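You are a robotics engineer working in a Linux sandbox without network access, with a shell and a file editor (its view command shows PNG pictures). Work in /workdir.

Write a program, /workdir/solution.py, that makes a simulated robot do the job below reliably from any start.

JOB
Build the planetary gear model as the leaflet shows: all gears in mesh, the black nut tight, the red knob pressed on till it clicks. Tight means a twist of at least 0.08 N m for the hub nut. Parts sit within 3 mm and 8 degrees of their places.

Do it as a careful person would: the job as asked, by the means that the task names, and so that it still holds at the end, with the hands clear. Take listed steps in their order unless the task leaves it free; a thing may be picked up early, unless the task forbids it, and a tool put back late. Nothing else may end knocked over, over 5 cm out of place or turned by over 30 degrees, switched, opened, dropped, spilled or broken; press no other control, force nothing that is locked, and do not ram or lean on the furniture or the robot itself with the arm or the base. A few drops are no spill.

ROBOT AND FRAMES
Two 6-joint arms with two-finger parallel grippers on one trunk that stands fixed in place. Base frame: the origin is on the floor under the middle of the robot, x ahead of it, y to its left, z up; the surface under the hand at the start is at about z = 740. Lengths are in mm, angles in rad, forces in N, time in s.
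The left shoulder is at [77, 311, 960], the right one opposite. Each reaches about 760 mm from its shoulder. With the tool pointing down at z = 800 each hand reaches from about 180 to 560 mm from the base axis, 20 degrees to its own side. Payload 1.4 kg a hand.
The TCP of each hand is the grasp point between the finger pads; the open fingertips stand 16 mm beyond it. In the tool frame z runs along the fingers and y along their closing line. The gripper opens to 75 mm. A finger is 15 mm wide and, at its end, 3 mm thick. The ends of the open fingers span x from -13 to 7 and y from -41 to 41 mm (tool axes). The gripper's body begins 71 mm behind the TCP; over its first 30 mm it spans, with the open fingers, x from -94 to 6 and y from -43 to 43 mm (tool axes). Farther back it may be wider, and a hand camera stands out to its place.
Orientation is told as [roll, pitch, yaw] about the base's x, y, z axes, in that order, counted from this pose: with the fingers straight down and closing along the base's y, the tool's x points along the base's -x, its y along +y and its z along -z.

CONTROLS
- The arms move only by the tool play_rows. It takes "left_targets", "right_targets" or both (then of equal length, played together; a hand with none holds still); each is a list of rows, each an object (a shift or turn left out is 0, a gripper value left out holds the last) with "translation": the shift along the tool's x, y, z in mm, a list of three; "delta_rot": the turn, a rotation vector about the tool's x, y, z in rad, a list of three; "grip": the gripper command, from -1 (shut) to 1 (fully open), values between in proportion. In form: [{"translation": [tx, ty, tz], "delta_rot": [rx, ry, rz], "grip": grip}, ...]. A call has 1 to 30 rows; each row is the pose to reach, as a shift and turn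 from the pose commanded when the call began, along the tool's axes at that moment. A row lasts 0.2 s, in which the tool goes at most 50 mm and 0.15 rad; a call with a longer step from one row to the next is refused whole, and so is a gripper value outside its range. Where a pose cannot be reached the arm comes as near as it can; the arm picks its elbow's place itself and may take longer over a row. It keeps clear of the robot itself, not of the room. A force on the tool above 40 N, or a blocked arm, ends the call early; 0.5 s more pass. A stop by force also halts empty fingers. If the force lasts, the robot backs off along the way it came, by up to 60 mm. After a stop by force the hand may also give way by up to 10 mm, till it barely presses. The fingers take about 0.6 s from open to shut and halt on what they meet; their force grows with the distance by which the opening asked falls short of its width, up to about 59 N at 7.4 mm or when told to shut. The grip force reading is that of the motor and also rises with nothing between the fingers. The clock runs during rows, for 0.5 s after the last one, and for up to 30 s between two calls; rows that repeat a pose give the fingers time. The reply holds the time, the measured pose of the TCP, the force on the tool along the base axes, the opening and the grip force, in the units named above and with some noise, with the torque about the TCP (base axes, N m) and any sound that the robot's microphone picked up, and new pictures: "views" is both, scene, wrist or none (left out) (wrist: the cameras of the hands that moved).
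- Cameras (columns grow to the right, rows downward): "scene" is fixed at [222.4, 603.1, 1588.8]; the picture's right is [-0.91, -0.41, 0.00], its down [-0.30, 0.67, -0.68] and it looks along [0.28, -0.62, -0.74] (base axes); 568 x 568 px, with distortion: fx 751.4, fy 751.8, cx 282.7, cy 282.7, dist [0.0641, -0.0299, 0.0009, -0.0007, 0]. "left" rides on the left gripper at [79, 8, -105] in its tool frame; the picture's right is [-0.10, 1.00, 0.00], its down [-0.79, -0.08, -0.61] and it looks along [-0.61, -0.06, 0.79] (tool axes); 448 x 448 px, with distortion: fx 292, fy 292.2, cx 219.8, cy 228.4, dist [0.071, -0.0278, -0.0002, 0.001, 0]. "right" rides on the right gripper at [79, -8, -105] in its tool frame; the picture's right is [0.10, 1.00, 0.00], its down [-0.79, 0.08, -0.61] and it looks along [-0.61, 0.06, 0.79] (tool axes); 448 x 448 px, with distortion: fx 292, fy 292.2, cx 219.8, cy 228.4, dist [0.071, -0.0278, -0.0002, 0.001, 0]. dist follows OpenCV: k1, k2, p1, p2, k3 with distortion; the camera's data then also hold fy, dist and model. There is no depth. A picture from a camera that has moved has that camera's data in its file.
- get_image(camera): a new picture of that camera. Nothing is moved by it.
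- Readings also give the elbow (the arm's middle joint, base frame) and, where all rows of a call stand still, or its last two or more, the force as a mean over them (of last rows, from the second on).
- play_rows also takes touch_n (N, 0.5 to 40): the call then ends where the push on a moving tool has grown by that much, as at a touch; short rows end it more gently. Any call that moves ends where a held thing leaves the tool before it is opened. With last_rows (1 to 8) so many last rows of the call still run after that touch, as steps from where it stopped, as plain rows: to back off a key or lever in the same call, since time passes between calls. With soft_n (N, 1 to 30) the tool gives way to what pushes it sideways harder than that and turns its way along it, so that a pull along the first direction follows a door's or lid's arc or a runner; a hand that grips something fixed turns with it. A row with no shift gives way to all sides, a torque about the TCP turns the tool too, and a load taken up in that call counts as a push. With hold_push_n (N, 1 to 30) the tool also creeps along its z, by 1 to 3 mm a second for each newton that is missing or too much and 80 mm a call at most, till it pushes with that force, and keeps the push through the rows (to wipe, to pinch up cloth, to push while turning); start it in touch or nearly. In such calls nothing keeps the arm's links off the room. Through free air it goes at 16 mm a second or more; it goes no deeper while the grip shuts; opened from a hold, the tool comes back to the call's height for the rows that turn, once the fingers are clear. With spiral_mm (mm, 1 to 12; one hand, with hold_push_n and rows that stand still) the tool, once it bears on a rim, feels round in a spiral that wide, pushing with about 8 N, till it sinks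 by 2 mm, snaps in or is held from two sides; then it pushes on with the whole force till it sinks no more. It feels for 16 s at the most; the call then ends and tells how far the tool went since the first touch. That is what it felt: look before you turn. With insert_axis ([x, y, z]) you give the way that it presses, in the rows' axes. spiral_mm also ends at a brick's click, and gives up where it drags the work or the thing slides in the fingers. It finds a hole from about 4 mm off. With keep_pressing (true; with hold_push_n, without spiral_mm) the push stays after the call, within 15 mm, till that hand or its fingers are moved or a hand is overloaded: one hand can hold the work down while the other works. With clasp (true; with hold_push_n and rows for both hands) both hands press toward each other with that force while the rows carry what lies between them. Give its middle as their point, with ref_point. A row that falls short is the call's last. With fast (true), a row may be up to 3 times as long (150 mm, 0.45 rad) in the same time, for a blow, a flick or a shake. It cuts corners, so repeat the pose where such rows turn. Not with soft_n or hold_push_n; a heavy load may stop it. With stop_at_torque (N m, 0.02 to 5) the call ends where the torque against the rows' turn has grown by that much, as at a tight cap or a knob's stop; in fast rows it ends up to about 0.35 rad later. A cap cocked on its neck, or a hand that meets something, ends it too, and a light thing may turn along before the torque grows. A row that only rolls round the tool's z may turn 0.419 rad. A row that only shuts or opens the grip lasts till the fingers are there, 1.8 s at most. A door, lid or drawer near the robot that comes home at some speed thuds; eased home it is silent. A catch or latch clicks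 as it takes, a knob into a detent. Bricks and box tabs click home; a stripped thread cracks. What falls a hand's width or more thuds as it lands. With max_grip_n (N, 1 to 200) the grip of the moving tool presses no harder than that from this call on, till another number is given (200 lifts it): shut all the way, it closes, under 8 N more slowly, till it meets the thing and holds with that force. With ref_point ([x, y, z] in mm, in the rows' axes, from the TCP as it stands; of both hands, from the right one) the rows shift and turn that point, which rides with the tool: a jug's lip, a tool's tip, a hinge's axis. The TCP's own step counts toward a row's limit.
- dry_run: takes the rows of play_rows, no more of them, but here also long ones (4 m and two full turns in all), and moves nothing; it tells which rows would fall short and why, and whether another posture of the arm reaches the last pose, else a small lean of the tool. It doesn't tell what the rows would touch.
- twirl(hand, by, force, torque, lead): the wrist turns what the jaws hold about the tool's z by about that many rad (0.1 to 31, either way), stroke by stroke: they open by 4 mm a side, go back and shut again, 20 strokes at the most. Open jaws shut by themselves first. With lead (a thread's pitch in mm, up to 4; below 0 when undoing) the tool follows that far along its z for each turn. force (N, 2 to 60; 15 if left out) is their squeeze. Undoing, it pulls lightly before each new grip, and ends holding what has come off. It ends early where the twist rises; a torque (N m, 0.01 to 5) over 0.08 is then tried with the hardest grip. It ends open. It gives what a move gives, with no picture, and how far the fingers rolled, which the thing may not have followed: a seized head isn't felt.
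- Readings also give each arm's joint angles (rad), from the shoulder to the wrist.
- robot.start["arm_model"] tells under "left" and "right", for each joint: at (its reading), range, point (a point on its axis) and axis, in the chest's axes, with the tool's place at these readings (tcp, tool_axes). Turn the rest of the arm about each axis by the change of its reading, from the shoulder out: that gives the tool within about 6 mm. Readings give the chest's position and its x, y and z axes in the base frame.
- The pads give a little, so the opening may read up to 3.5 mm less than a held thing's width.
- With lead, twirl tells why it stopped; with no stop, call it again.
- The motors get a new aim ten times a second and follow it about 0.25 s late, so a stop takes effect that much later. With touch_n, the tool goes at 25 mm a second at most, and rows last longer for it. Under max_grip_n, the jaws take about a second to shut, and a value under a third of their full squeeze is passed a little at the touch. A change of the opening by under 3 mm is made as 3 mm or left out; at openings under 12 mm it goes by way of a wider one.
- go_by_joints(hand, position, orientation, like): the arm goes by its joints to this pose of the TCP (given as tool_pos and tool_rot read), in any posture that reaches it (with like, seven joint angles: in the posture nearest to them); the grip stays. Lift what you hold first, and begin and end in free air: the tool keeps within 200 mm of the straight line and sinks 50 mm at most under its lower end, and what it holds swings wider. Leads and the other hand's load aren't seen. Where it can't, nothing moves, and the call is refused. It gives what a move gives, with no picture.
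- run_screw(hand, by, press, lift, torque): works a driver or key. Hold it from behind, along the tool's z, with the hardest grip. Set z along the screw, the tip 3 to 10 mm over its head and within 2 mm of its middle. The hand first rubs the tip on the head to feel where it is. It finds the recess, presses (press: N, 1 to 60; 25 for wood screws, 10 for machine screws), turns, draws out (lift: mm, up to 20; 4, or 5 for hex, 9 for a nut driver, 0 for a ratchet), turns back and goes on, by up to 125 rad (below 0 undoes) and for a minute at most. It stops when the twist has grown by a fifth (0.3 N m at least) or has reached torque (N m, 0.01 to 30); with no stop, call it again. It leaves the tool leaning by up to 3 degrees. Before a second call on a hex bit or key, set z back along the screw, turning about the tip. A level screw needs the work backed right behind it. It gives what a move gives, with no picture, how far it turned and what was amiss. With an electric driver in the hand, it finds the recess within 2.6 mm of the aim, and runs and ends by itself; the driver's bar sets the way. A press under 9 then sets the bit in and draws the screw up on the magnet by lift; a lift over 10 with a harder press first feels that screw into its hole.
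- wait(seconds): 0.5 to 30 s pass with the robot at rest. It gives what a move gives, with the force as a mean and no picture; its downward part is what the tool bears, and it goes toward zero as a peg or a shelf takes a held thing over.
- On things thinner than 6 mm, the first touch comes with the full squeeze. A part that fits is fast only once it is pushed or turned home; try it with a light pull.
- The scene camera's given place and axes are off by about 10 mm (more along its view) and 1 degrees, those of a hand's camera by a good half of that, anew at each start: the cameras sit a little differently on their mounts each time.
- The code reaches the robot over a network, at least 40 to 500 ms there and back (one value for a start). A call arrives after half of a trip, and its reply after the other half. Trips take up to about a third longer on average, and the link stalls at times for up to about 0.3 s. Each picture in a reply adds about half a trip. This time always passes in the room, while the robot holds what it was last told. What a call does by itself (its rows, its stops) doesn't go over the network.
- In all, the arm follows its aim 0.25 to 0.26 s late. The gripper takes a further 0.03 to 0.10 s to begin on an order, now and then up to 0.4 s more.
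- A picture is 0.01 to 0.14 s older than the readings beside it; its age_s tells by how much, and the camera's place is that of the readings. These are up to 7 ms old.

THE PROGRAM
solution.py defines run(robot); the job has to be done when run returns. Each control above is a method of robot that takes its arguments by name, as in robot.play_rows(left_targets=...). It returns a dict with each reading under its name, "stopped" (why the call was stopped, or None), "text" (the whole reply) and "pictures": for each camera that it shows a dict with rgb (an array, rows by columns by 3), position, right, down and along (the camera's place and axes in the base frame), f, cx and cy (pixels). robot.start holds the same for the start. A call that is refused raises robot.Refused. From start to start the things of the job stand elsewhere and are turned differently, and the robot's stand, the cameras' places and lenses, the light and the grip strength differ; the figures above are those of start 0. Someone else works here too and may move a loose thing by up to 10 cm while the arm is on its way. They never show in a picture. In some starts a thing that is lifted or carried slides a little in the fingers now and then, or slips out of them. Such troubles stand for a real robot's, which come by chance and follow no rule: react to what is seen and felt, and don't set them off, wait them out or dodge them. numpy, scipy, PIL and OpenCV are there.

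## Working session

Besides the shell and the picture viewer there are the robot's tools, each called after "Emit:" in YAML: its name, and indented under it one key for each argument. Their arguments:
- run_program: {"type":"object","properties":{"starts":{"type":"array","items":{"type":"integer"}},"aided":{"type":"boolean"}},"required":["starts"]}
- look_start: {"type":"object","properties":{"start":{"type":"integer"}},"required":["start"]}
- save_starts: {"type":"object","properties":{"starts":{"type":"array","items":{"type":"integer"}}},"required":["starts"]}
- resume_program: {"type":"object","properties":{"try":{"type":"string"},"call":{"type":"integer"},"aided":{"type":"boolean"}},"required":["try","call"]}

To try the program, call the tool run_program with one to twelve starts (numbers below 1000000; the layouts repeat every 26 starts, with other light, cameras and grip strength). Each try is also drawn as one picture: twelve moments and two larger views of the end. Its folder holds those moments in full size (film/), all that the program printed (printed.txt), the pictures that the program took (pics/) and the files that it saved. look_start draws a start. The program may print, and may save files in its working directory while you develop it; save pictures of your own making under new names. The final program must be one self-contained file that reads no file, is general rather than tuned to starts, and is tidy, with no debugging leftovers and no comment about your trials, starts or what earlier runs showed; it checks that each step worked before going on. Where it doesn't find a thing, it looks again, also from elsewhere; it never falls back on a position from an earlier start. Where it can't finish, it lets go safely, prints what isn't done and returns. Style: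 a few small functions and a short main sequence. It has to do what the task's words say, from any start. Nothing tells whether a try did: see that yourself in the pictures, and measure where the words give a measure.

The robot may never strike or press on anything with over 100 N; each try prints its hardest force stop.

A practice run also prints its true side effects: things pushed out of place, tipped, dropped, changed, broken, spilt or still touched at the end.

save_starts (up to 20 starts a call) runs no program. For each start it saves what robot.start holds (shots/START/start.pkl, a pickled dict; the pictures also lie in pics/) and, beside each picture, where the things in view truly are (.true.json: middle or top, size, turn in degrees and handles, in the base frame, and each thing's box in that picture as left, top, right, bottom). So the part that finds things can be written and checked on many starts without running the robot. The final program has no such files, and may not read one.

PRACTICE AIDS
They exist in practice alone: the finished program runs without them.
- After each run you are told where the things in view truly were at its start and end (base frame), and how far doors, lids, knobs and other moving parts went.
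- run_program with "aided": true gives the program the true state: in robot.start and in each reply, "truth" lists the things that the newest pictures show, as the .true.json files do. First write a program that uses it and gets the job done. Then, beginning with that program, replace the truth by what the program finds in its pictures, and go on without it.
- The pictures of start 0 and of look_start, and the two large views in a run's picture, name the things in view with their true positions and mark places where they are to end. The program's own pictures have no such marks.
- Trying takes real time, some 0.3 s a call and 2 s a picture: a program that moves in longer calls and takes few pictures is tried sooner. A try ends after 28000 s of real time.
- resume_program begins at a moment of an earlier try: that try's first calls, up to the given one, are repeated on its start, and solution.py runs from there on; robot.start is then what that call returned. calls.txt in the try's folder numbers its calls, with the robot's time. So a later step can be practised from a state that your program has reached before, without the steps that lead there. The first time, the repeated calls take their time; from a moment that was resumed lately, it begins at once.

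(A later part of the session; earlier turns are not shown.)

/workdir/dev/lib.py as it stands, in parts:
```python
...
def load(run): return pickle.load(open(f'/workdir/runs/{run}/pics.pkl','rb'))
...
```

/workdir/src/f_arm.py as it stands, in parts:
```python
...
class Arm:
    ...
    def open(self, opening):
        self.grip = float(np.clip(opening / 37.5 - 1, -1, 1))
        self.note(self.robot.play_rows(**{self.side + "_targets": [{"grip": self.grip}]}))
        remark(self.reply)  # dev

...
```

```bash
cd /workdir && cat src/g_bench.py src/h_plan.py
```

```text
# ---------------------------------------------------------------- finding things

LYING = [4, 4, 3, 0.012, 0.012, 0.15]  # the doubt about a part that lies on the table
COUNTS = {RACK: 1, PLANET: 3, SUN: 1, RING: 1, KEEPER: 1, CRANK: 1, NUT: 1, KNOB: 1}


def viewpoints(arm, point, distance, parts, yaws=(0, -0.5, 0.5, -1, 1, -1.4, 1.4), pitches=(0, 0.2, 0.4, 0.6, 0.8)):
    """Free tool frames from which the point shows in the middle of the picture's open half, plainest first."""
    heading, frames = np.arctan2(*(point - arm.foot)[1::-1]), []
    relief, points = Relief([part for part in parts if part is not arm.load], 15), arm.points()
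    for yaw, pitch in sorted(((yaw, pitch) for yaw in yaws for pitch in pitches), key=lambda pair: abs(pair[0]) + 1.5 * abs(pair[1])):
        frame = pose(point) @ flat(yaw=heading + yaw) @ tipped(-pitch) @ DOWN @ pose(np.array([0.33, 0, -0.94]) * distance - arm.mount[:3, 3])
        if joints_of(arm.foot, frame)[1] > 0.05 and off_trunk(frame) > 15 and relief.headroom(carry(frame, points)) > 20:
            frames.append(frame)
    return frames


def calibrate(arms, groups, mount_doubt):
    """Finds the joints' offsets, the cameras' mounts and the base's places under which all sightings agree.
    A group holds the sightings of one place, each as (view, the base's frame in the camera's).
    Gives the last place and its misfit in mm."""
    guesses = [group[0][0].pose @ group[0][1] for group in groups]

    def unpack(values):
        own = dict(zip(arms, values[:24].reshape(2, 12)))
        return ({arm: part[:6] * [0.015, 0.01, 0.01, 0.03, 0.03, 0.04] for arm, part in own.items()},
                {arm: nudged(arm.mount, part[6:] * mount_doubt) for arm, part in own.items()},
                [flat(*guess[:2, 3] + 30 * part[:2], TABLE, yaw_of(guess) + 0.2 * part[2]) for guess, part in zip(guesses, values[24:].reshape(-1, 3))])

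    def misfit(values):
        offsets, mounts, places = unpack(values)
        gaps = [gap(place, tool_of(view.arm.foot, view.joints + offsets[view.arm]) @ mounts[view.arm] @ seen)
                for place, group in zip(places, groups) for view, seen in group]
        return np.r_[values, np.ravel(gaps * np.array([1.5, 1.5, 1.5, 300, 300, 300]))]

    result = least_squares(misfit, np.zeros(24 + 3 * len(groups)), loss="soft_l1")
    offsets, mounts, places = unpack(result.x)
    for arm in arms:
        arm.offsets, arm.mount = offsets[arm], mounts[arm]
    return places[-1], np.sqrt(np.mean(result.fun[-6 * len(groups[-1]):] ** 2)) / 1.5


def find_fingers(arm, views):
    """Corrects the camera's mount by where the open fingers show in its pictures."""
    views = [arm.own(view) for view in views]
    for view in views:
        view.blockers = [(BODY, flat(z=21))]
    frame, support = fit(views, fingers(views[0].opening), np.eye(4), [3, 3, 3, 0.002, 0.002, 0.002], widths=WIDE)
    log("fingers", frame[:3, 3], support)  # dev
    if support > FOUND:
        arm.mount = inv(frame) @ arm.mount


def table_in(views):
    """Which cells of a relief are table: the outline round the largest patch of wood."""
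    colours = np.array([top_view(view, Relief.CORNER, np.array(Relief.SHAPE) // 4, TABLE, 4) for view in views])
    patches = ndimage.label(ndimage.binary_opening(2 * (colours == WOOD).sum(0) > (colours < 9).sum(0), iterations=3))[0]
    cells = np.argwhere(patches == np.bincount(patches.ravel())[1:].argmax() + 1)
    return cv2.fillConvexPoly(np.zeros(Relief.SHAPE, np.uint8), cv2.convexHull(4 * cells[:, ::-1].astype(np.int32)), 1)


def bearing_rests(rack, point):
    """How a bearing seen near this point may lie at the rack: on a peg, leaning on a post, on the strip or beside it."""
    x, y = carry(inv(rack), point)[:2]
    post = min(POSTS, key=lambda post: abs(post[0] - x))
    distance, rests = np.hypot(x - post[0], y), []
    if distance < 13:
        rests.append(flat(*post, 12))
    if 6 < distance < 24:
        rests.append(flat(*post, 0, np.arctan2(y, x - post[0])) @ flat(14, 0, 8.8) @ tipped(0.37))
    if distance > 12:
        rests.append(flat(x, y, 5 if abs(x) < 75 and abs(y) < 18 else 0))
    return [rack @ rest for rest in rests]


class Bench:
    """The two arms and what is known of the things on the table."""

    def __init__(self, robot):
        self.robot, self.arms = robot, [Arm(robot, "right"), Arm(robot, "left")]
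        self.parts, self.sightings, self.base, self.table = [], [], None, None
        TRUTH["bench"] = self  # dev

    def all(self, kind):
        return [part for part in self.parts if part.kind is kind]

    def around(self, part):
        """The meshes that may hide a part."""
        return [other.placed for other in self.parts if other is not part and not other.lost
                and length(other.centre - part.centre) < 30 + other.kind.radius + part.kind.radius]

    def go(self, arm, goal):
        for other in self.arms:
            if other is not arm:
                self.park(other)
        arm.travel(goal, self.parts)

    def look_from(self, arm, frame):
        """A picture from this tool frame, or from as near to it as the arm came."""
        with suppress(Mishap):
            self.go(arm, frame)
        return arm.look()

    def park(self, arm):
        if not arm.parked:
            arm.travel(flat(*arm.foot[:2], 0, arm.sign * 0.6) @ flat(270, 0, 940) @ DOWN, self.parts)
            arm.parked = True

    def overview(self):
        views = []
        for arm in self.arms:
            arm.open(75)
            for swing, reach, pitch in [(-0.25, 290, 0), (-0.25, 430, 0.4), (0.25, 430, 0.4), (0.7, 430, 0.4), (0.85, 300, 0), (0.3, 290, 0)]:
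                views.append(self.look_from(arm, flat(*arm.foot[:2], 0, -arm.sign * swing) @ flat(reach, 0, 950) @ tipped(-pitch) @ DOWN))
        return views

    def views_of(self, point, distance, count):
        """Pictures of a point from a few sides, by the nearer arm."""
        arm = min(self.arms, key=lambda arm: length(arm.foot - point))
        arm.open(75)
        frames = next((frames for extra in (0, 50, 120) if (frames := viewpoints(arm, point, distance + extra, self.parts))), [])
        return [self.look_from(arm, frame) for frame in frames[:3 * count:3]]

    def spot(self, views, kind, known=()):
        """The likeliest places of a kind in the views, apart from each other and from the known parts, best first."""
        found, taken = [], [part.centre for part in known]
        for view in views:
            axis = view.pose[:3, :3] @ [0, -0.35, 1]
            centre = view.pose[:3, 3] + axis * (TABLE - view.pose[2, 3]) / axis[2]
            for rest in raised(np.array(kind.rests), TABLE):
                for score, frame in search(view, kind, rest, centre, 340, 2.5, count=COUNTS.get(kind, 1) + 2):
                    middle = carry(frame, kind.middle)
                    if score > 0.35 and 150 < middle[0] < 860:
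                        found.append(search(view, kind, rest, middle, 30 + kind.radius, 1.5)[0])
        found.sort(key=lambda item: -item[0])
        log("spot", kind.name, [("%.2f" % s, carry(f, kind.middle)[:2].round()) for s, f in found[:6]])  # dev
        frames = []
        for score, frame in found:
            middle = carry(frame, kind.middle)
            if score > 0.45 and all(length((middle - other)[:2]) > 35 for other in taken):
                frames.append(frame)
                taken.append(middle)
        return frames

    def learn_arms(self):
        """Looks at the base from many postures and calibrates both arms on it; tells whether the sightings agree."""
        group = []
        for arm in self.arms:
            arm.open(75)
            for distance in 240, 300, 370:
                frames = viewpoints(arm, self.base.centre - [0, 0, 12], distance, self.parts, pitches=(-0.3, 0, 0.25, 0.5, 0.7))
                if len(frames) > 5:
                    break
            joints, chosen = joints_of(arm.foot, np.reshape(frames, (-1, 4, 4)))[0], [0][:len(frames)]
            while len(chosen) < min(7, len(frames)):
                chosen.append(length((joints[:, None] - joints[chosen]) * [1, 1, 1, 1, 1, 0.5]).min(1).argmax())
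            for index in sorted(chosen, key=lambda index: joints[index, 5] + joints[index, 4]):
                view = self.look_from(arm, frames[index])
                frame = search(view, BASE, flat(z=TABLE), self.base.centre, 190, 2)[0][1]
                frame, support = fit_part([view], BASE, frame, [15, 15, 15, 0.08, 0.08, 0.1], widths=(12, 8, 8) + WIDE)
                log("sight", view.number, frame[:3, 3], np.degrees(turn_of(frame)), "%.2f" % support)  # dev
                if support > 0.44:
                    group.append((view, inv(view.pose) @ frame))
                    self.base.frame = flat(*frame[:2, 3], TABLE, yaw_of(frame))
        if len(group) < 6:
            return False
        calibrate(self.arms, self.sightings + [group], [4, 4, 5, 0.01, 0.01, 0.01])
        for arm in {view.arm for view, _ in group}:
            find_fingers(arm, [view for view, _ in group if view.arm is arm])
        self.base.frame, misfit = calibrate(self.arms, self.sightings + [group], [0.5, 0.5, 0.5, 0.003, 0.003, 0.003])
        log("calibrated %.2f" % misfit, [(a.offsets * 1000, gap(a.told_mount, a.mount) * [1, 1, 1, 1e3, 1e3, 1e3]) for a in self.arms], truly(self.base))  # dev
        if misfit < 1.5:
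            self.sightings.append(group)
        return misfit < 1.5

    def find_bearings(self, views):
        """The frames of the bearings at the rack, clearest first."""
        rack, found = self.all(RACK)[0], []
        frame, support = fit_part(views, RACK, rack.frame, [6, 6, 4, 0.012, 0.012, 0.05], widths=(8,) + WIDE)
        log("rack", frame[:3, 3], np.degrees(turn_of(frame)), "%.2f" % support)  # dev
        if support > FOUND:
            rack.frame = frame
        for _, dark in search(views[-1], BEARING, raised(rack.frame, 9), rack.centre, 105, 1.0, [BLACK], 6):
            for rest in bearing_rests(rack.frame, dark[:3, 3]):
                tilt = 0.1 if tilt_of(inv(rack.frame) @ rest) > 0.1 else 0.02
                found.append(fit(views, BEARING.mesh, rest, [3, 3, 0.7, tilt, tilt, 0.01], [rack.placed], WIDE))
        frames = []
        for frame, support in sorted(found, key=lambda item: -item[1]):
            if support > FOUND and all(length((frame - other)[:2, 3]) > 17 for other in frames):
                frames.append(frame)
                log("  bearing", frame[:3, 3], np.degrees(tilt_of(frame)).round(), "%.2f" % support, truly(Part(BEARING, frame)))  # dev
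        return frames

    def at_rack(self, part):
        return part.kind is BEARING and any((np.abs(carry(inv(rack.frame), part.centre)[:2]) < [88, 31]).all() for rack in self.all(RACK))

    def notice(self, view, part):
        """Finds a loose part in the view, up to a hand's width from where it was; tells how far it has gone."""
        kind, old = part.kind, part.centre
        if self.at_rack(part):
            frames = [frame for frame in self.find_bearings([view]) if length(frame[:3, 3] - old) < 20]
        else:
            frames, others = [], [other.centre for other in self.all(kind) if other is not part and not other.lost]
            guesses = [(score - length(carry(frame, kind.middle) - old) / 500, frame) for rest in kind.rests
                       for score, frame in search(view, kind, raised(rest, TABLE), old, 125 + kind.radius, 1.5, count=len(others) + 1)
                       if score > 0.3 and all(length((carry(frame, kind.middle) - other)[:2]) > kind.radius + 5 for other in others)]
            for _, frame in sorted(guesses, key=lambda item: -item[0])[:2]:
                frames.append(fit_part([view], kind, frame, self.doubt(part), self.around(part)))
            log("  notice", kind.name, ["%.2f" % s for s, _ in guesses], ["%.2f" % s for _, s in frames])  # dev
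            frames = [frame for frame, support in sorted(frames, key=lambda item: -item[1]) if support > FOUND]
        if not frames:
            return np.inf
        part.frame, part.lost = turned_like(kind, frames[0], part.frame), False
        log("  noticed", view.number, kind.name, part.centre, part.centre - old, truly(part))  # dev
        return length((part.centre - old)[:2])

    def doubt(self, part):
        return np.add(LYING, [0, 0, 0, 0.05, 0.05, 0] if part.kind is KNOB or tilt_of(part.frame) > 0.1 else 0)

    def seek(self, part):
        """Looks for a lost part: near where it was, then all over the table."""
        known = [other for other in self.all(part.kind) if not other.lost]
        for looks in lambda: self.views_of(part.centre * [1, 1, 0] + [0, 0, TABLE], 270, 2), self.overview:
            for frame in self.spot(looks(), part.kind, known)[:2]:
                part.frame = frame
                if any(self.notice(view, part) < np.inf for view in self.views_of(part.centre, 190, 1)):
                    return
        raise Mishap(f"the {part.kind.name} is nowhere to be seen")

    def set_base(self, frame):
        self.base.frame = frame
        for part in self.parts:
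            if part.seat is not None:
                part.frame = frame @ part.seat

    def sight_base(self, view):
        """Places the base, and all that is built on it, by this view; tells how far it has gone."""
        old, found = self.base.frame, []
        held = [(view.arm.load.kind.mesh, view.tool @ view.arm.hold)] if view.arm.load else []
        for moved in False, True:
            guess = flat(*old[:2, 3], TABLE, yaw_of(old))
            if moved:
                guess = search(view, BASE, flat(z=TABLE), old[:3, 3], 220, 2, list(range(1, 9)))[0][1]
                guess = guess @ flat(yaw=np.pi / 2 * np.round(yaw_of(inv(guess) @ old) / (np.pi / 2)))
            others = held + [(part.kind.mesh, guess @ part.seat) for part in self.parts if part.seat is not None]
            found.append(fit([view], BASE.mesh, guess, [6, 6, 4, 0.001, 0.001, 0.03], others, (8,) + WIDE))
            log("  base", view.number, gap(old, found[-1][0]) * [1, 1, 1, 57, 57, 57], "%.2f" % found[-1][1])  # dev
            if found[-1][1] > FOUND:
                break
        frame, support = max(found, key=lambda item: item[1])
        if support < FOUND - 0.08:
            return np.inf
        self.set_base(frame)
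        return length((frame - old)[:2, 3])

    def survey(self):
        views = self.overview()
        self.table = table_in(views)
        for frame in self.spot(views, BASE)[:2]:
            self.base = Part(BASE, frame)
            self.parts = [self.base]
            if self.learn_arms() or self.learn_arms():
                break
        else:
            raise Mishap("the base wasn't found")
        for view in views:
            view.arm.place(view)
            del view.open_colours
        for kind, count in COUNTS.items():
            self.parts += [Part(kind, frame) for frame in self.spot(views, kind)[:count]]
        for rack in self.all(RACK):
            self.parts += [Part(BEARING, frame) for frame in self.find_bearings(self.views_of(rack.centre, 200, 2))[:3]]


# ---------------------------------------------------------------- choosing the hand, the grip and the place

Grip = namedtuple("Grip", "frame width fits")  # the tool's frame in the part's; whether it will do for building in
Move = namedtuple("Move", "arm grip goal final")
PITCHES = np.array([0, 0.25, 0.45, 0.6, 0.72, 0.82])
PLAY = 16  # mm by which the fingers open wider than the part


def grips(width, spots, fits=True, pitches=PITCHES, frame=np.eye(4)):
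    """Grips with the pads' middle at each (x, y, z, yaw), the tool pitched about the line on which they close."""
    return [Grip(frame @ flat(*spot) @ tipped(-pitch) @ DOWN @ pose(-PAD), width, fits and abs(pitch) < 0.3)
            for spot in spots for pitch in pitches]


def all_round(x, y, z, count=24, start=0.0):
    return [(x, y, z, start + yaw) for yaw in circle(count)]


LAID = inv(KNOB.rests[0])
RIGHTING = grips(18.8, [(6, 0, 9.4, np.pi)], False, [0.72], LAID)[0]  # a grip by which the lying knob can be stood up
GRIPS = {
    BASE: grips(7.6, all_round(0, 0, 54)),
    BEARING: grips(21, all_round(0, 0, 6)),
    PLANET: grips(39.7, all_round(0, 0, 8, 12, np.pi / 12)),
    SUN: grips(20, all_round(0, 0, 23)) + grips(14, all_round(0, 0, 32, 6), False, (0.9, 1.0)),
    RING: grips(13.4, [spot for angle in circle(18) + np.pi / 36 for spot in all_round(57.9 * np.cos(angle), 57.9 * np.sin(angle), 8, 2, angle + np.pi / 2)]),
    KEEPER: [grip for skew in (0, -0.35, 0.35) for x, y in PINS for grip in grips(19, all_round(x, y, 5.5, 2, np.arctan2(y, x) + skew), not skew)],
    CRANK: grips(26, all_round(0, 0, 5.5, 2)) + grips(6, all_round(52, 0, 16), False),
    NUT: grips(27.4, all_round(0, 0, 10)),
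    KNOB: (grips(18.8, all_round(0, 0, 19)) + grips(18.8, all_round(6, 0, 9.4, 2), False, np.r_[PITCHES, -PITCHES[1:4]], LAID)
           + grips(26, all_round(0, 0, 9, 2, np.pi / 2), False, frame=LAID)),
}


def strain(arm, tools):
    """How awkward each of these tool frames is for the arm; infinite if it can't come down on it."""
    (joints, room), high, trunk = joints_of(arm.foot, tools), joints_of(arm.foot, raised(tools, 25))[1], off_trunk(tools)
    cost = 2 * np.arccos(np.clip(-tools[..., 2, 2], -1, 1)) + 0.15 * np.abs(joints[..., 5]) + 2 * np.maximum(0.35 - room, 0)
    return np.where((np.minimum(room, high) > 0.04) & (trunk > 12), cost + np.maximum(40 - trunk, 0) / 60, np.inf)


def crowding(reliefs, tool, openings):
    """How close the hand comes to other things there, by a narrow and a wide relief; infinite if it would touch."""
    points = carry(tool, np.concatenate([hand_points(opening) for opening in openings]))
    narrow, wide = (relief.headroom(points) for relief in reliefs)
    return np.inf if narrow < -3.5 else 0.6 * (wide < -3.5)


def best_move(bench, part, goals, costs, final):
    """The easiest way to take the part to one of the goals, or None."""
    others = [other for other in bench.parts if other is not part and (part is not bench.base or other.seat is None)]
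    reliefs, options = [Relief(others, margin) for margin in (3, 8)], []
    for arm in bench.arms:
        for grip in GRIPS[part.kind]:
            tool = part.frame @ grip.frame
            cost = strain(arm, tool) + 0.1 * length(gap(arm.tool, tool)[3:]) + 0.2 * arm.parked if grip.fits or not final else np.inf
            if cost < np.inf and len(goals):
                totals = cost + crowding(reliefs, tool, (grip.width, grip.width + PLAY)) + costs + strain(arm, goals @ grip.frame) * (1 + final)
                options += [(totals[index], Move(arm, grip, goals[index], final)) for index in totals.argsort()[:24]]
    best, found = np.inf, None
    for cost, move in sorted(options, key=lambda option: option[0]):
        if cost >= best:
            break
        cost += crowding(reliefs, move.goal @ move.grip.frame, (move.grip.width, move.grip.width + 10))
        if cost < best:
            best, found = cost, move
    if found: log("plan", part.kind.name, found.arm.side, "final" if final else found.goal[:3, 3], "cost %.2f" % best, "tilt %.2f" % tilt_of(part.frame @ found.grip.frame @ DOWN), "rolls", [joints_of(found.arm.foot, f @ found.grip.frame)[0][5].round(1) for f in (part.frame, found.goal)])  # dev
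    return found


def clear_of_trunk(frames):
    """Whether a base in each of these frames leaves the hand room at all its pins."""
    return (frames[..., 0, :2] @ np.transpose(PINS)).min(-1) + frames[..., 0, 3] > 291


def builders(bench):
    """The arms that reach all over the base with the fingers pointing down."""
    return [arm for arm in bench.arms if 250 < length((bench.base.centre - arm.foot)[:2]) < 435 and clear_of_trunk(bench.base.frame)]


def free_places(bench, part, rests, arms):
    """Frames in which the part would lie on bare table, handy for one of these arms; and what speaks against each."""
    bare = (Relief([other for other in bench.parts if other is not part and (part is not bench.base or other.seat is None)], 0).heights == TABLE) * bench.table
    cells = np.mgrid[0:480:20, 200:1200:20].reshape(2, -1).T
    room = cv2.distanceTransform(bare, cv2.DIST_L2, 5)[tuple(cells.T)] - part.kind.radius
    spots = cells + Relief.CORNER
    strays, ways = np.array([np.abs(length(spots - arm.foot[:2]) - 350) for arm in arms]), length(spots - part.centre[:2])
    costs = strays.min(0) / 100 + np.maximum((110 if part.kind is KNOB else 50) - room, 0) / 30 + ways / 1000 + (ways < 40)
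    if part is bench.base:
        costs += np.minimum(strays.max(0), 100) / 50
    good = np.flatnonzero((room > (8 if part is bench.base else 22)) & (strays.min(0) < 75) & (spots[:, 0] > 240))
    good = good[costs[good].argsort()[:150]]
    middle = pose(-part.kind.middle * [1, 1, 0])
    turns = [flat(yaw=yaw) @ middle @ rest for yaw in circle(12) for rest in rests]
    frames = (np.array([flat(*spot, TABLE) for spot in spots[good]]).reshape(-1, 1, 4, 4) @ turns).reshape(-1, 4, 4)
    keep = clear_of_trunk(flat(-8) @ frames) | (part is not bench.base)
    return frames[keep], np.repeat(costs[good], len(turns))[keep]


def next_move(bench, part, seats):
    """Straight to a seat if a grip allows it; else to a place on the table from which one will, upright if that can be done."""
    arms, lying = builders(bench) if len(seats) else bench.arms, tilt_of(part.frame) > 1
    move = best_move(bench, part, bench.base.frame @ seats, 0, True) if len(seats) else None
    upright = [flat(z=1.5) @ tipped(lean) for lean in (-0.2, 0.2)] if lying else [np.eye(4)]
    choices = [(upright, [grip for grip in GRIPS[part.kind] if grip.fits]), (part.kind.rests[:1], [RIGHTING])]
    for rests, later in choices[:1 + lying]:
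        if not move:
            goals, costs = free_places(bench, part, rests, arms)
            costs += 3 * np.min([strain(arm, goals @ grip.frame) for arm in arms for grip in later], 0)
            move = best_move(bench, part, goals, costs, False)
    return move


def best_drag(bench, part):
    """The arm, and the tool frames from and to which its shut fingertips can drag the part nearer."""
    others = [other for other in bench.parts if other is not part]
    reliefs, points = [Relief(others, margin) for margin in (3, 8)], carry(part.frame, part.kind.points)
    axis = part.centre if tilt_of(part.frame) > 1 else part.frame[:3, 3]
    radii, options = length((points - axis)[:, :2]), []
    for arm, side, lean, aside in product(bench.arms, (-1, 1), (0.6, 0.7, 0.8, 0.9, 1.0), (0, -0.4, 0.4, -0.8, 0.8)):
        top = flat(*axis[:2], points[radii < radii.min() + 4, 2].max(), np.arctan2(*(axis - arm.foot)[1::-1]))
        start = top @ flat(-radii.min() - 1) @ tipped(-lean) @ flat(yaw=side * np.pi / 2) @ DOWN @ flat(z=-15)
        shift = top[:3, :3] @ [-60 * np.cos(aside), 60 * np.sin(aside), 0]
        lane = min(reliefs[1].headroom(points + share * shift) for share in (0.5, 1))
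        cost = strain(arm, start) + abs(aside) + 3 * (lane < -5) + sum(crowding(reliefs, pose(share * shift) @ start, (0,)) for share in (0, 0.5, 1))
        options.append((cost, arm, start, pose(shift) @ start))
    cost, *drag = min(options, key=lambda option: option[0])
    log("drag", part.kind.name, drag[0].side, "cost %.2f" % cost, "tilt %.2f" % tilt_of(drag[1] @ DOWN))  # dev
    if cost == np.inf:
        raise Mishap(f"the {part.kind.name} is out of reach")
    return drag
```

```bash
cd /workdir && cat src/i_work.py src/x_dev.py src/z_try.py src/z_res.py; cat dev/lib.py dev/show.py dev/ed.py
```

```text
# ---------------------------------------------------------------- handling the parts

# A step of the leaflet: the part, its seat on the base, the height over that at which it meets what it goes on,
# the hardest push (N) that it may get, and the twist (rad) that helps it in.
Step = namedtuple("Step", "kind seat entry push twist")
STEPS = [*[Step(BEARING, flat(*pin, PLATE + 0.4), 26, 30, 0.05) for pin in PINS],
         *[Step(PLANET, flat(*pin, PLATE + 1.3), 18, 30, 0.1) for pin in PINS],
         Step(SUN, flat(z=PLATE + 0.5), 48, 12, 0.25), Step(RING, flat(z=PLATE + 0.5), 15, 5, 0.1),
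         Step(KEEPER, flat(z=PLATE + 16.7), 13, 20, 0.03), Step(CRANK, flat(z=PLATE + 27.6), 11, 20, 0.15),
         Step(NUT, flat(z=PLATE + 37.6), 11.4, 3, 0.0), Step(KNOB, flat(z=PLATE + 37.6), 10, 30, 0.0)]
BASE_WEIGHT = 7.0


def seats_for(bench, step):
    """All frames on the base in which the step's part is in its place."""
    if step.kind is KNOB:
        return np.array([bench.all(CRANK)[0].seat @ flat(52, 0, 10, yaw) for yaw in circle(24)])
    start = yaw_of(bench.all(SUN)[0].seat) if step.kind is CRANK else 0
    return np.array([step.seat @ flat(yaw=start + yaw) for yaw in circle({KEEPER: 3, CRANK: 6}.get(step.kind, 24))])


def review(bench, view, part):
    """Finds the part and its loose neighbours in the view; tells how far the part has gone."""
    for other in bench.parts:
        if other is not part and other.seat is None and length(other.centre - part.centre) < 70 + other.kind.radius + part.kind.radius:
            if other.kind not in (RACK, BEARING) and (np.abs(view.project(other.centre) - view.centre) < 190).all():
                bench.sight_base(view) if other is bench.base else bench.notice(view, other)
    gone = bench.sight_base(view) if part is bench.base else bench.notice(view, part)
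    if gone == np.inf:
        part.lost = True
        raise Mishap(f"the {part.kind.name} isn't where it was")
    return gone


def draw_near(bench, part):
    """Drags a part that no grip reaches toward the robot, with the shut fingers pressed on its top."""
    for height in 70, 30:
        arm, start, end = best_drag(bench, part)
        arm.open(0)
        bench.go(arm, raised(start, height))
        review(bench, arm.look(), part)
    arm, start, end = best_drag(bench, part)
    arm.open(0)
    bench.go(arm, raised(start, 18))
    arm.sink(start, 15)
    log("   drag from", gap(start, arm.tool))  # dev
    arm.follow([start] * 3 + [nudged(start, gap(start, end) * share) for share in np.linspace(0, 1, 16)], 2.5)
    log("   drag to", gap(end, arm.tool))  # dev
    part.frame = pose((arm.tool - start)[:3, 3] * [1, 1, 0]) @ part.frame
    arm.rise(40)


def take(bench, part, seats):
    """Picks the part up with a grip that suits its next move, and gives that move; or only drags it nearer."""
    for height in 65, 28:
        move = next_move(bench, part, seats)
        if not move:
            return draw_near(bench, part)
        arm, grip = move[:2]
        arm.open(grip.width + PLAY)
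        bench.go(arm, raised(part.frame @ grip.frame, height))
        if review(bench, arm.look(), part) > 12 and height < 65:
            raise Mishap(f"the {part.kind.name} has moved")
    goal = part.frame @ grip.frame
    arm.land(raised(goal, 20), within=3)
    for _ in range(3):
        arm.sink(goal, 18)
        miss = gap(arm.tool, goal)
        log("   sink", miss[:3], np.degrees(miss[3:]))  # dev
        if length(miss[:2]) < 2.2 and abs(miss[2]) < 3:
            break
    arm.open(0)
    log("   shut", arm.opening, grip.width)  # dev
    if abs(arm.opening + 1 - grip.width) > 3.5:
        raise Mishap(f"the fingers missed the {part.kind.name}")
    arm.load, arm.hold = part, inv(arm.tool) @ part.frame
    arm.hold[1, 3] -= (arm.hold @ grip.frame)[1, 3]
    arm.weight = BASE_WEIGHT * (part is bench.base)
    arm.rise(25, pace=6)
    return move


def check_hold(arm, view):
    """Measures how the load sits in the fingers."""
    kind = arm.load.kind
    mesh = joined([(kind.mesh, inv(pose(PAD)) @ arm.hold)])
    frame, support = fit([arm.own(view)], mesh, pose(PAD), [2, 0.6, 1.2, 0.012, 0.03, 0.05], widths=WIDE)
    log("  hold", view.number, gap(pose(PAD), frame) * [1, 1, 1, 57, 57, 57], "%.2f" % support)  # dev
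    if support < 0.2:
        raise Mishap(f"the {kind.name} has shifted in the fingers")
    arm.hold = frame @ inv(pose(PAD)) @ arm.hold


def let_go(arm):
    part, arm.load, arm.weight = arm.load, None, 0.0
    if part:
        part.frame = arm.tool @ arm.hold
    arm.open(min(arm.opening + 10, 75))
    arm.rise(35, pace=6)


def put_down(bench, arm, goal):
    """Sets the load on the table."""
    part = arm.load
    bench.go(arm, raised(goal @ inv(arm.hold), 35))
    if part is not bench.base:
        check_hold(arm, arm.look())
    arm.sink(goal @ inv(arm.hold), 20, depth=5)
    if arm.weight:
        arm.weight = 0.0
        arm.follow([goal @ inv(arm.hold)] * 5, np.linspace(-BASE_WEIGHT, 1, 5))
    log("   put", gap(arm.tool @ arm.hold, goal))  # dev
    let_go(arm)
    part.frame = goal if tilt_of(goal) > 1 else flat(*part.frame[:2, 3], TABLE, yaw_of(part.frame))


def line_up(bench, arm, seat):
    """The tool's frame that brings the load to its seat, from a fresh picture of both."""
    view = arm.look()
    check_hold(arm, view)
    if bench.sight_base(view) == np.inf:
        bench.base.lost = True
        raise Mishap("the base isn't where it was")
    return bench.base.frame @ seat @ inv(arm.hold)


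def stir(arm, goal, radius, twist, push):
    """Pushes the load toward its goal while circling and turning it to and fro, then eases off."""
    axis, phases = pose((goal @ arm.hold)[:3, 3]), np.linspace(0, 4 * np.pi, 26)
    swell, height = np.sin(phases / 4), max(gap(goal, arm.tool)[2], 0)
    frames = [axis @ flat(radius * size * np.cos(phase), radius * size * np.sin(phase), max(height - 2 * phase, 0), twist * np.sin(phase / 2))
              @ inv(axis) @ goal for phase, size in zip(phases, swell)]
    arm.follow(frames, push * np.minimum(2 * swell, 1))


def put_on(bench, arm, step, seat):
    """Lines the load up over its seat, and lowers it onto what it goes on."""
    goal = bench.base.frame @ seat @ inv(arm.hold)
    for _ in range(3):
        bench.go(arm, raised(goal, step.entry + 32))
        goal = line_up(bench, arm, seat)
        if length(gap(arm.tool, goal)[:2]) < 12:
            arm.land(raised(goal, step.entry + 9), within=2.5)
            goal = line_up(bench, arm, seat)
            if length(gap(arm.tool, goal)[:2]) < 6:
                return arm.sink(raised(goal, step.entry), depth=min(step.entry, 12))
    raise Mishap("the base doesn't stay put")


def press_home(bench, arm, step, seat):
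    """Works the load down, harder each time, till it goes no farther; tells how far it then stands over its seat."""
    height = np.inf
    for share in 0.1, 0.25, 0.45, 0.7, 1, 1, None:
        goal = line_up(bench, arm, seat)
        last, miss = height, gap(goal, arm.tool)
        height = miss[2]
        log("   press", share, gap(bench.base.frame @ seat, arm.tool @ arm.hold) * [1, 1, 1, 57, 57, 57], truly(Part(step.kind, arm.tool @ arm.hold)))  # dev
        if length(miss[:2]) > 9:
            return np.inf
        if not share or height < 3 and last - height < 0.8:
            return height
        with suppress(Mishap):
            stir(arm, goal, 4 if height > step.entry - 4 else 1.5, step.twist, share * step.push)


def insert(bench, arm, step, seat):
    for _ in range(3):
        put_on(bench, arm, step, seat)
        height = press_home(bench, arm, step, seat)
        if height < 3 or step.kind is BEARING and height < step.entry - 4:
            return
        arm.rise(max(step.entry + 15 - min(height, step.entry), 0), pace=6)
    raise Mishap(f"the {step.kind.name} doesn't go on")


def check_seated(bench, view, part, seat):
    """Finds the part on its seat, as it is turned; tells how far it stands over it."""
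    bench.sight_base(view)
    seat = bench.base.frame @ seat
    frame, support = max((fit_part([view], part.kind, raised(seat, height), [0.4, 0.4, 3, 0.02, 0.02, 0.15], bench.around(part), WIDE[1:])
                          for height in (0, 6)), key=lambda found: found[1])
    part.frame = frame
    log("  seated", view.number, part.kind.name, gap(seat, frame) * [1, 1, 1, 57, 57, 57], "%.2f" % support, truly(part))  # dev
    return gap(seat, frame)[2] if support > FOUND - 0.06 else np.inf


def build_in(bench, step):
    """Takes a part of the step's kind, by way of the table if need be, and builds it in. Tells whether it is in."""
    if bench.base.lost:
        bench.seek(bench.base)
    loose = [part for part in bench.all(step.kind) if part.seat is None] if builders(bench) else [bench.base]
    part = min(loose, key=lambda part: length(part.centre - bench.base.centre) + 1000 * part.lost)
    if part.lost:
        bench.seek(part)
    move = take(bench, part, [] if part is bench.base else seats_for(bench, step))
    if not move or not move.final:
        if move:
            put_down(bench, move.arm, move.goal)
        if part is bench.base:
            bench.learn_arms()
        return False
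    arm, seat = move.arm, inv(bench.base.frame) @ move.goal
    TRUTH['seat'] = seat  # dev
    insert(bench, arm, step, seat)
    let_go(arm)
    if check_seated(bench, arm.look(), part, seat) > 4:
        raise Mishap(f"the {step.kind.name} isn't seated")
    part.seat = seat @ flat(yaw=yaw_of(inv(bench.base.frame @ seat) @ part.frame))
    return True


def recover(bench):
    """After a mishap: sets down what is still held, and lifts the hands clear."""
    for arm in bench.arms:
        if arm.load and arm.opening > 3:
            part = arm.load
            arm.rise(20)
            goals, costs = free_places(bench, part, [part.kind.rests[0] if tilt_of(part.frame) > 1 else np.eye(4)], [arm])
            put_down(bench, arm, goals[(costs + strain(arm, goals @ inv(arm.hold))).argmin()])
        elif not arm.parked:
            let_go(arm)


import pickle, time, os, traceback  # dev
PICS, TRUTH, T0 = [], {'calls': 0}, time.time()  # dev
np.set_printoptions(precision=1, suppress=True, linewidth=220, legacy='1.25')  # dev
def log(*things): print('%4d c%-4d' % (TRUTH.get('time', 0), TRUTH['calls']), *things, flush=True)  # dev
def remark(reply):  # dev
    TRUTH['time'] = reply['time']  # dev
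    lines = [l for l in reply['text'].split('\n') if l and not l.startswith(('time', 'left_', 'right_', 'chest', 'left joints', 'right joints'))]  # dev
    if lines: log('   robot:', lines)  # dev
def keep(view):  # dev
    arm = view.arm; n = len(PICS); PICS.append(n)  # dev
    data = {k: getattr(view, k) for k in 'rgb focal centre dist pose tool joints opening'.split()}  # dev
    data.update(side=arm.side, offsets=arm.offsets.copy(), mount=arm.mount, time=TRUTH.get('time'), truth=TRUTH.get('truth'), load=arm.load and (arm.load.kind.name, arm.hold))  # dev
    data['parts'] = [(p.kind.name, p.frame) for p in TRUTH['bench'].parts] if 'bench' in TRUTH else []  # dev
    data['seats'] = [p.seat for p in TRUTH['bench'].parts]  # dev
    pickle.dump(data, open('v%03d.pkl' % n, 'wb')); view.number = n  # dev
class Spy:  # dev
    def __init__(self, robot): self.robot = robot; self.start = robot.start; self.Refused = robot.Refused; TRUTH['truth'] = robot.start.get('truth')  # dev
    def __getattr__(self, name):  # dev
        thing = getattr(self.robot, name)  # dev
        def call(**kw):  # dev
            TRUTH['calls'] += 1; reply = thing(**kw)  # dev
            if name == 'get_image': TRUTH['truth'] = reply.get('truth')  # dev
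            return reply  # dev
        return call  # dev
def truly(part):  # dev
    near = [t for t in TRUTH.get('truth') or [] if t['name'].replace('gear base', 'base').replace('ball bearing', 'ball').replace('crank knob', 'knob').count(part.kind.name.replace('bearing', 'ball'))]  # dev
    if not near: return ''  # dev
    t = min(near, key=lambda t: length(part.centre - t['centre']))  # dev
    return 'TRUE-me %s foot %s tilt %s yaw %s' % (t['centre'] - part.centre, t['foot_top_z'], t['tilt'], t['yaw'])  # dev
def checkpoint(bench, tag=''):  # dev
    P = bench.parts; ix = lambda p: p and P.index(p)  # dev
    pickle.dump(dict(parts=[(p.kind.name, p.frame, p.seat, p.lost) for p in P], table=bench.table, calls=TRUTH['calls'], arms=[dict({k: v for k, v in vars(a).items() if k not in ('robot', 'reply')}, load=ix(a.load)) for a in bench.arms]), open('c%04d.pkl' % TRUTH['calls'], 'wb'))  # dev
    log('checkpoint', tag)  # dev
def restore(robot, path):  # dev
    d = pickle.load(open(path, 'rb')); b = Bench.__new__(Bench); TRUTH.update(bench=b, calls=d['calls'])  # dev
    K = {k.name: k for k in globals().values() if isinstance(k, Kind)}  # dev
    b.robot, b.table, b.sightings, b.parts, b.arms = robot, d['table'], [], [], []  # dev
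    for k, f, s, l in d['parts']: p = Part(K[k], f); p.seat, p.lost = s, l; b.parts.append(p)  # dev
    for v in d['arms']: a = Arm.__new__(Arm); vars(a).update(v, robot=robot, load=v['load'] is not None and b.parts[v['load']] or None); b.arms.append(a)  # dev
    b.base = b.all(BASE)[0]; return b  # dev
def run(robot):
    bench = Bench(Spy(robot))
    bench.survey()
    for step in STEPS[:10]:
        checkpoint(bench, step.kind.name)
        for attempt in range(6):
            try:
                if build_in(bench, step):
                    break
            except Mishap as trouble:
                log("MISHAP", trouble)
                if any(arm.load for arm in bench.arms) or "seated" in str(trouble):
                    checkpoint(bench, 'stop'); return
                recover(bench)
        else:
            log("GAVE UP", step.kind.name); break
    checkpoint(bench, 'end')
def tell(bench, arm, tag):
    v = arm.look()
    log(tag, v.number, 'tool', arm.tool[:3, 3], np.degrees(arm.joints), 'open', arm.opening, [(t['name'][:9], t['centre'], t['foot_top_z'], t['tilt'], t['yaw']) for t in TRUTH['truth'] if t['name'] in ('hub nut', 'gear base', 'crank arm')])


def run(robot):
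    bench = restore(Spy(robot), '/workdir/runs/017_start3/c0444.pkl')
    step, part = STEPS[10], bench.all(NUT)[0]
    move = take(bench, part, seats_for(bench, step))
    arm, seat = move.arm, inv(bench.base.frame) @ move.goal
    put_on(bench, arm, step, seat)
    goal = line_up(bench, arm, seat)
    log('nut', gap(bench.base.frame @ seat, arm.tool @ arm.hold))
    arm.follow([arm.tool] * 2)
    checkpoint(bench, 'nut on')
    tell(bench, arm, 'on')
    for by in 3, 6, 12, 20, 20, 20:
        reply = bench.robot.twirl(hand=arm.side, by=by, force=15, torque=0.15, lead=1.25)
        arm.note(reply); remark(reply); arm.aim = arm.read
        tell(bench, arm, 'twirled')
import os,sys,glob,pickle,time
os.environ['OMP_NUM_THREADS']='1'; os.environ['OPENBLAS_NUM_THREADS']='1'
exec(compile(''.join(open(f).read() for f in sorted(glob.glob('/workdir/src/[a-x]_*.py'))),'src','exec'))
from show import *
cv2.setNumThreads(1)
np.set_printoptions(precision=2,suppress=True,linewidth=200)
def load(run): return pickle.load(open(f'/workdir/runs/{run}/pics.pkl','rb'))
def overlay(view,items,others=(),size=400,r=None,bright=1.0):
    at=np.concatenate([Edges(view,m,f,others,spacing=1.2).at for m,f in items])
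    if not len(at): at=np.array([[0,0],[447,447.]])
    c=(at.max(0)+at.min(0))/2; r=r or (at.max(0)-at.min(0)).max()/2+6; k=size/2/r
    im=cv2.warpAffine((255*(view.rgb/255.)**bright).astype(np.uint8),np.array([[k,0,k*(r-c[0])],[0,k,k*(r-c[1])]]),(size,size),flags=cv2.INTER_CUBIC)
    for u,v in (at-c+r)*k: cv2.circle(im,(int(u*16),int(v*16)),11,(0,255,255),-1,cv2.LINE_AA,4)
    return im
PAL=np.uint8([(200,160,95),(128,128,128),(255,255,255),(0,0,0),(255,110,0),(255,255,0),(0,60,255),(0,200,0),(255,0,0),(0,255,255)])
from kin import rmat
def toolread(o,side): return pose(o[side+'_tool_pos'],rmat(o[side+'_tool_rot']))
def refine(fn,P,free,groups,its=(2,1.5,1,1,0.7,0.7),ps=1.0,smooth=None):
    """groups: dict(views,frame,sig); fn(P,view)->Mesh"""
    P=dict(P); P0=dict(P); n=len(free); N=n+6*len(groups); F0=[g['frame'] for g in groups]
    for width in its:
        data=[]; cache={}
        for i,g in enumerate(groups):
            for v in g['views']:
                key=round(getattr(v,'opening',0),1)
                if key not in cache: cache[key]=fn(P,v),[fn(dict(P,**{k:P[k]+1e-3}),v) for k in free]
                mesh,dm=cache[key]; f=g['frame']
                e=Edges(v,mesh,f,spacing=1.5)
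                if not len(e.at): continue
                off,st=e.seen(np.ceil(3*width)); Jm=np.zeros((len(off),N)); Jm[:,n+6*i:n+6*i+6]=e.slopes(f)
                for j,m in enumerate(dm):
                    x=m.ends[e.index]; Jm[:,j]=((v.project(carry(f,x[:,0]*(1-e.share)+x[:,1]*e.share))-e.at)*e.across).sum(1)/1e-3
                data.append((Jm,off,st))
        Jm,off,st=[np.concatenate(x) for x in zip(*data)]
        prior=np.diag(1/np.r_[np.full(n,ps),np.concatenate([g['sig'] for g in groups])]**2); step=np.zeros(N)
        back=np.r_[[P0[k]-P[k] for k in free],np.concatenate([gap(g['frame'],g.get('prior',f)) for g,f in zip(groups,F0)])]
        for _ in range(8):
            pull=st*np.exp(-0.5*((off-(Jm@step)[:,None])/width)**2); w=pull.sum(1)/(pull.sum(1)+.3); t=(pull*off).sum(1)/(pull.sum(1)+1e-9)
            step=np.linalg.solve(Jm.T*w@Jm/width**2+prior,Jm.T*w@t/width**2+prior@back)
        for j,k in enumerate(free): P[k]+=step[j]
        for i,g in enumerate(groups): g['frame']=nudged(g['frame'],step[n+6*i:n+6*i+6])
    print(' '.join('%s=%.2f'%(k,P[k]) for k in free),'w %.2f rms %.2f'%(w.mean(),np.sqrt((w*(t-Jm@step)**2).sum()/w.sum())))
    return P
def rays_of(v,px):
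    K=np.array([[v.focal[0],0,v.centre[0]],[0,v.focal[1],v.centre[1]],[0,0,1]])
    return np.c_[cv2.undistortPoints(np.array(px,float).reshape(-1,1,2),K,np.array(v.dist,float)).reshape(-1,2),np.ones(len(px))]
class FakeArm: pass
def vload(run,n):
    d=pickle.load(open(f'/workdir/runs/{run}/v%03d.pkl'%n,'rb'))
    v=View(dict(rgb=d['rgb'],f=d['focal'][0],fy=d['focal'][1],cx=d['centre'][0],cy=d['centre'][1],dist=d['dist'],position=d['pose'][:3,3],right=d['pose'][:3,0],down=d['pose'][:3,1],along=d['pose'][:3,2]))
    v.d=d; v.tool=d['tool']; v.opening=d['opening']; v.number=n; v.joints=d['joints']
    v.blockers=[(fingers(v.opening),v.tool),(BODY,v.tool)]
    K={k.name:k for k in globals().values() if isinstance(k,Kind)}
    v.parts=[Part(K[k],f) for k,f in d['parts'] if k in K]; v.load=d['load'] and Part(K[d['load'][0]],v.tool@d['load'][1])
    return v
import pickle,sys,numpy as np,cv2
from PIL import Image
def grid(ims,cols,name='/workdir/view/a.png'):
    h=max(i.shape[0] for i in ims); w=max(i.shape[1] for i in ims)
    ims=[np.pad(i,((0,h-i.shape[0]),(0,w-i.shape[1]),(0,0))) for i in ims]
    while len(ims)%cols: ims.append(np.zeros_like(ims[0]))
    Image.fromarray(np.vstack([np.hstack(ims[i:i+cols]) for i in range(0,len(ims),cols)])).save(name)
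def label(im,t):
    im=np.ascontiguousarray(im).copy(); cv2.putText(im,str(t),(4,16),cv2.FONT_HERSHEY_SIMPLEX,0.5,(255,255,0),1,cv2.LINE_AA); return im
def zoom(im,c,r,k):
    M=np.array([[k,0,k*(r-c[0])],[0,k,k*(r-c[1])]],float)
    return cv2.warpAffine(im,M,(int(2*r*k),int(2*r*k)),flags=cv2.INTER_CUBIC)
def sub(path, old, new, count=1):
    path='/workdir/src/'+path; s=open(path).read()
    assert s.count(old)>=1, (path, old)
    open(path,'w').write(s.replace(old,new,count))
def between(path, a, b, new):
    path='/workdir/src/'+path; s=open(path).read()
    i=s.index(a); j=s.index(b,i) if b else len(s)
    open(path,'w').write(s[:i]+new+s[j:])
```

```bash
cd /workdir && cat runs/018_start3/printed.txt | cut -c1-400; ls runs/018_start3 runs/018_start3/film; tail -30 runs/018_start3/calls.txt | cut -c1-250; python -c "
import json
for t in json.load(open('shots/3/pics/000_scene.true.json')): print(t)
" 2>&1 | cut -c1-400 | head -30; ls shots/3 shots/3/pics
```

```text
   0 c444  plan nut right final cost 0.34 tilt 0.00 rolls [0.0, 0.1]
 905 c449    notice nut ['0.90'] ['0.59']
 905 c449    noticed 0 nut [ 394.5 -119.6  752.5] [-0.3 -0.2  5. ] TRUE-me [ 5.5 12.6 -5.5] foot [740.0, 755.0] tilt 0 yaw 124.0
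 905 c449  plan nut right final cost 0.03 tilt 0.00 rolls [0.0, 0.1]
 908 c452    notice nut ['0.93'] ['0.58']
 908 c452    noticed 1 nut [ 393.8 -119.1  751.8] [-0.6  0.5 -0.7] TRUE-me [ 6.2 12.1 -4.8] foot [740.0, 755.0] tilt 0 yaw 124.0
 911 c453     land [-0.2 -0.9 -0.5] [-0.3  0.1 -0.2] [ 1.1 -2.6  1.8 -3.3  2.8  3.1] [ 3.7  0.4 -5.2  0.2  0.9  2.8]
 914 c454     sink [ 0.2 -0.7 -0.3] [-0.1  0.2  0. ]
 916 c455     shut 25.8 27.4
 922 c459    hold 2 [ 0.2 -0.4  1.1  0.   0.2  0.1] 0.51
 922 c459    base 2 [ 0.8  0.1  0.6 -0.  -0.   0.2] 0.61
 925 c460     land [-0.4 -0.8 -0.8] [-0.4  0.2  0.1] [-0.1 -7.   8.  -9.9  1.4 -1. ] [ 3.7  3.1 -8.4  4.1  0.3  3.2]
 925 c461    hold 3 [-0.1 -0.   0.1 -0.1  0.1  0. ] 0.46
 925 c461    base 3 [ 0.6  1.4 -0.3  0.  -0.  -0.1] 0.59
 929 c463    hold 4 [ 0.1 -0.1 -0.2  0.  -0.6 -0.1] 0.37
 929 c463    base 4 [ 0.2  0.  -1.   0.  -0.  -0. ] 0.58
 929 c463  nut [-0.2  0.8 16.1  0.  -0.  -0. ]
 931 c464  checkpoint nut on
 931 c465  on 5 tool [324.8  34.9 829.1] [ 51.9  50.5 -23.4 -27.6   0.2   3.6] open 25.8 [('gear base', [327.0, 44.0, 772.0], [740.0, 804.0], 0, 162.0), ('crank arm', [337.0, 22.0, 790.0], [776.0, 804.0], 6, -64.0), ('hub nut', [328.0, 46.0, 811.0], [804.0, 819.0], 0, 149.0)]
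 954 c466     robot: ['fingers rolled: 1.745', 'strokes: 2', 'stopped: the grip shut on nothing']
 954 c467  twirled 6 tool [324.9  45.6 823.4] [ 46.8  42.9  -8.4 -35.1  -0.2 -84.2] open 0.0 [('gear base', [327.0, 44.0, 772.0], [740.0, 804.0], 0, 162.0), ('crank arm', [337.0, 22.0, 789.0], [775.0, 804.0], 7, -64.0), ('hub nut', [340.0, 78.0, 767.0], [754.0, 781.0], 90, -125.0)]
 956 c468     robot: ['fingers rolled: 0.0', 'strokes: 0', 'stopped: the jaws are shut, and hold nothing']
 956 c469  twirled 7 tool [324.9  45.6 823.4] [ 46.8  42.9  -8.4 -35.1  -0.2 -84.2] open 0.0 [('gear base', [327.0, 44.0, 772.0], [740.0, 804.0], 0, 162.0), ('crank arm', [337.0, 22.0, 789.0], [775.0, 804.0], 7, -64.0), ('hub nut', [340.0, 78.0, 767.0], [754.0, 781.0], 90, -125.0)]
 959 c470     robot: ['fingers rolled: 0.0', 'strokes: 0', 'stopped: the jaws are shut, and hold nothing']
 959 c471  twirled 8 tool [324.9  45.6 823.4] [ 46.8  42.9  -8.4 -35.1  -0.2 -84.2] open 0.0 [('gear base', [327.0, 44.0, 772.0], [740.0, 804.0], 0, 162.0), ('crank arm', [337.0, 22.0, 789.0], [775.0, 804.0], 7, -64.0), ('hub nut', [340.0, 78.0, 767.0], [754.0, 781.0], 90, -125.0)]
 961 c472     robot: ['fingers rolled: 0.0', 'strokes: 0', 'stopped: the jaws are shut, and hold nothing']
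 961 c473  twirled 9 tool [324.9  45.6 823.4] [ 46.8  42.9  -8.4 -35.1  -0.2 -84.2] open 0.0 [('gear base', [327.0, 44.0, 772.0], [740.0, 804.0], 0, 162.0), ('crank arm', [337.0, 22.0, 789.0], [775.0, 804.0], 7, -64.0), ('hub nut', [340.0, 78.0, 767.0], [754.0, 781.0], 90, -125.0)]
 963 c474     robot: ['fingers rolled: 0.0', 'strokes: 0', 'stopped: the jaws are shut, and hold nothing']
 963 c475  twirled 10 tool [324.9  45.6 823.4] [ 46.8  42.9  -8.4 -35.1  -0.2 -84.2] open 0.0 [('gear base', [327.0, 44.0, 772.0], [740.0, 804.0], 0, 162.0), ('crank arm', [337.0, 22.0, 789.0], [775.0, 804.0], 7, -64.0), ('hub nut', [340.0, 78.0, 767.0], [754.0, 781.0], 90, -125.0)]
 965 c476     robot: ['fingers rolled: 0.0', 'strokes: 0', 'stopped: the jaws are shut, and hold nothing']
 965 c477  twirled 11 tool [324.9  45.6 823.4] [ 46.8  42.9  -8.4 -35.1  -0.2 -84.2] open 0.0 [('gear base', [327.0, 44.0, 772.0], [740.0, 804.0], 0, 162.0), ('crank arm', [337.0, 22.0, 789.0], [775.0, 804.0], 7, -64.0), ('hub nut', [340.0, 78.0, 767.0], [754.0, 781.0], 90, -125.0)]
runs/018_start3:
c0464.pkl
calls.txt
film
film.png
pics
printed.txt
solution.py
v000.pkl
v001.pkl
v002.pkl
v003.pkl
v004.pkl
v005.pkl
v006.pkl
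v007.pkl
v008.pkl
v009.pkl
v010.pkl
v011.pkl

runs/018_start3/film:
00_0s.png
01_37s.png
02_63s.png
03_114s.png
04_175s.png
05_222s.png
06_325s.png
07_406s.png
08_564s.png
09_782s.png
10_868s.png
11_966s.png
448 905.7 s play_rows
449 905.8 s get_image
450 906.9 s play_rows
451 908.3 s play_rows
452 908.4 s get_image
453 911.5 s play_rows
454 914.5 s play_rows
455 916.0 s play_rows
456 918.1 s play_rows
457 919.9 s play_rows
458 922.1 s play_rows
459 922.2 s get_image
460 925.6 s play_rows
461 925.7 s get_image
462 929.6 s play_rows
463 929.8 s get_image
464 931.3 s play_rows
465 931.4 s get_image
466 954.4 s twirl
467 954.5 s get_image
468 956.7 s twirl
469 956.8 s get_image
470 959.0 s twirl
471 959.1 s get_image
472 961.2 s twirl
473 961.4 s get_image
474 963.5 s twirl
475 963.6 s get_image
476 965.8 s twirl
477 965.9 s get_image
time_s
things
shots/3:
pics
start.pkl

shots/3/pics:
000_left.json
000_left.png
000_left.true.json
000_right.json
000_right.png
000_right.true.json
000_scene.json
000_scene.png
000_scene.true.json
```

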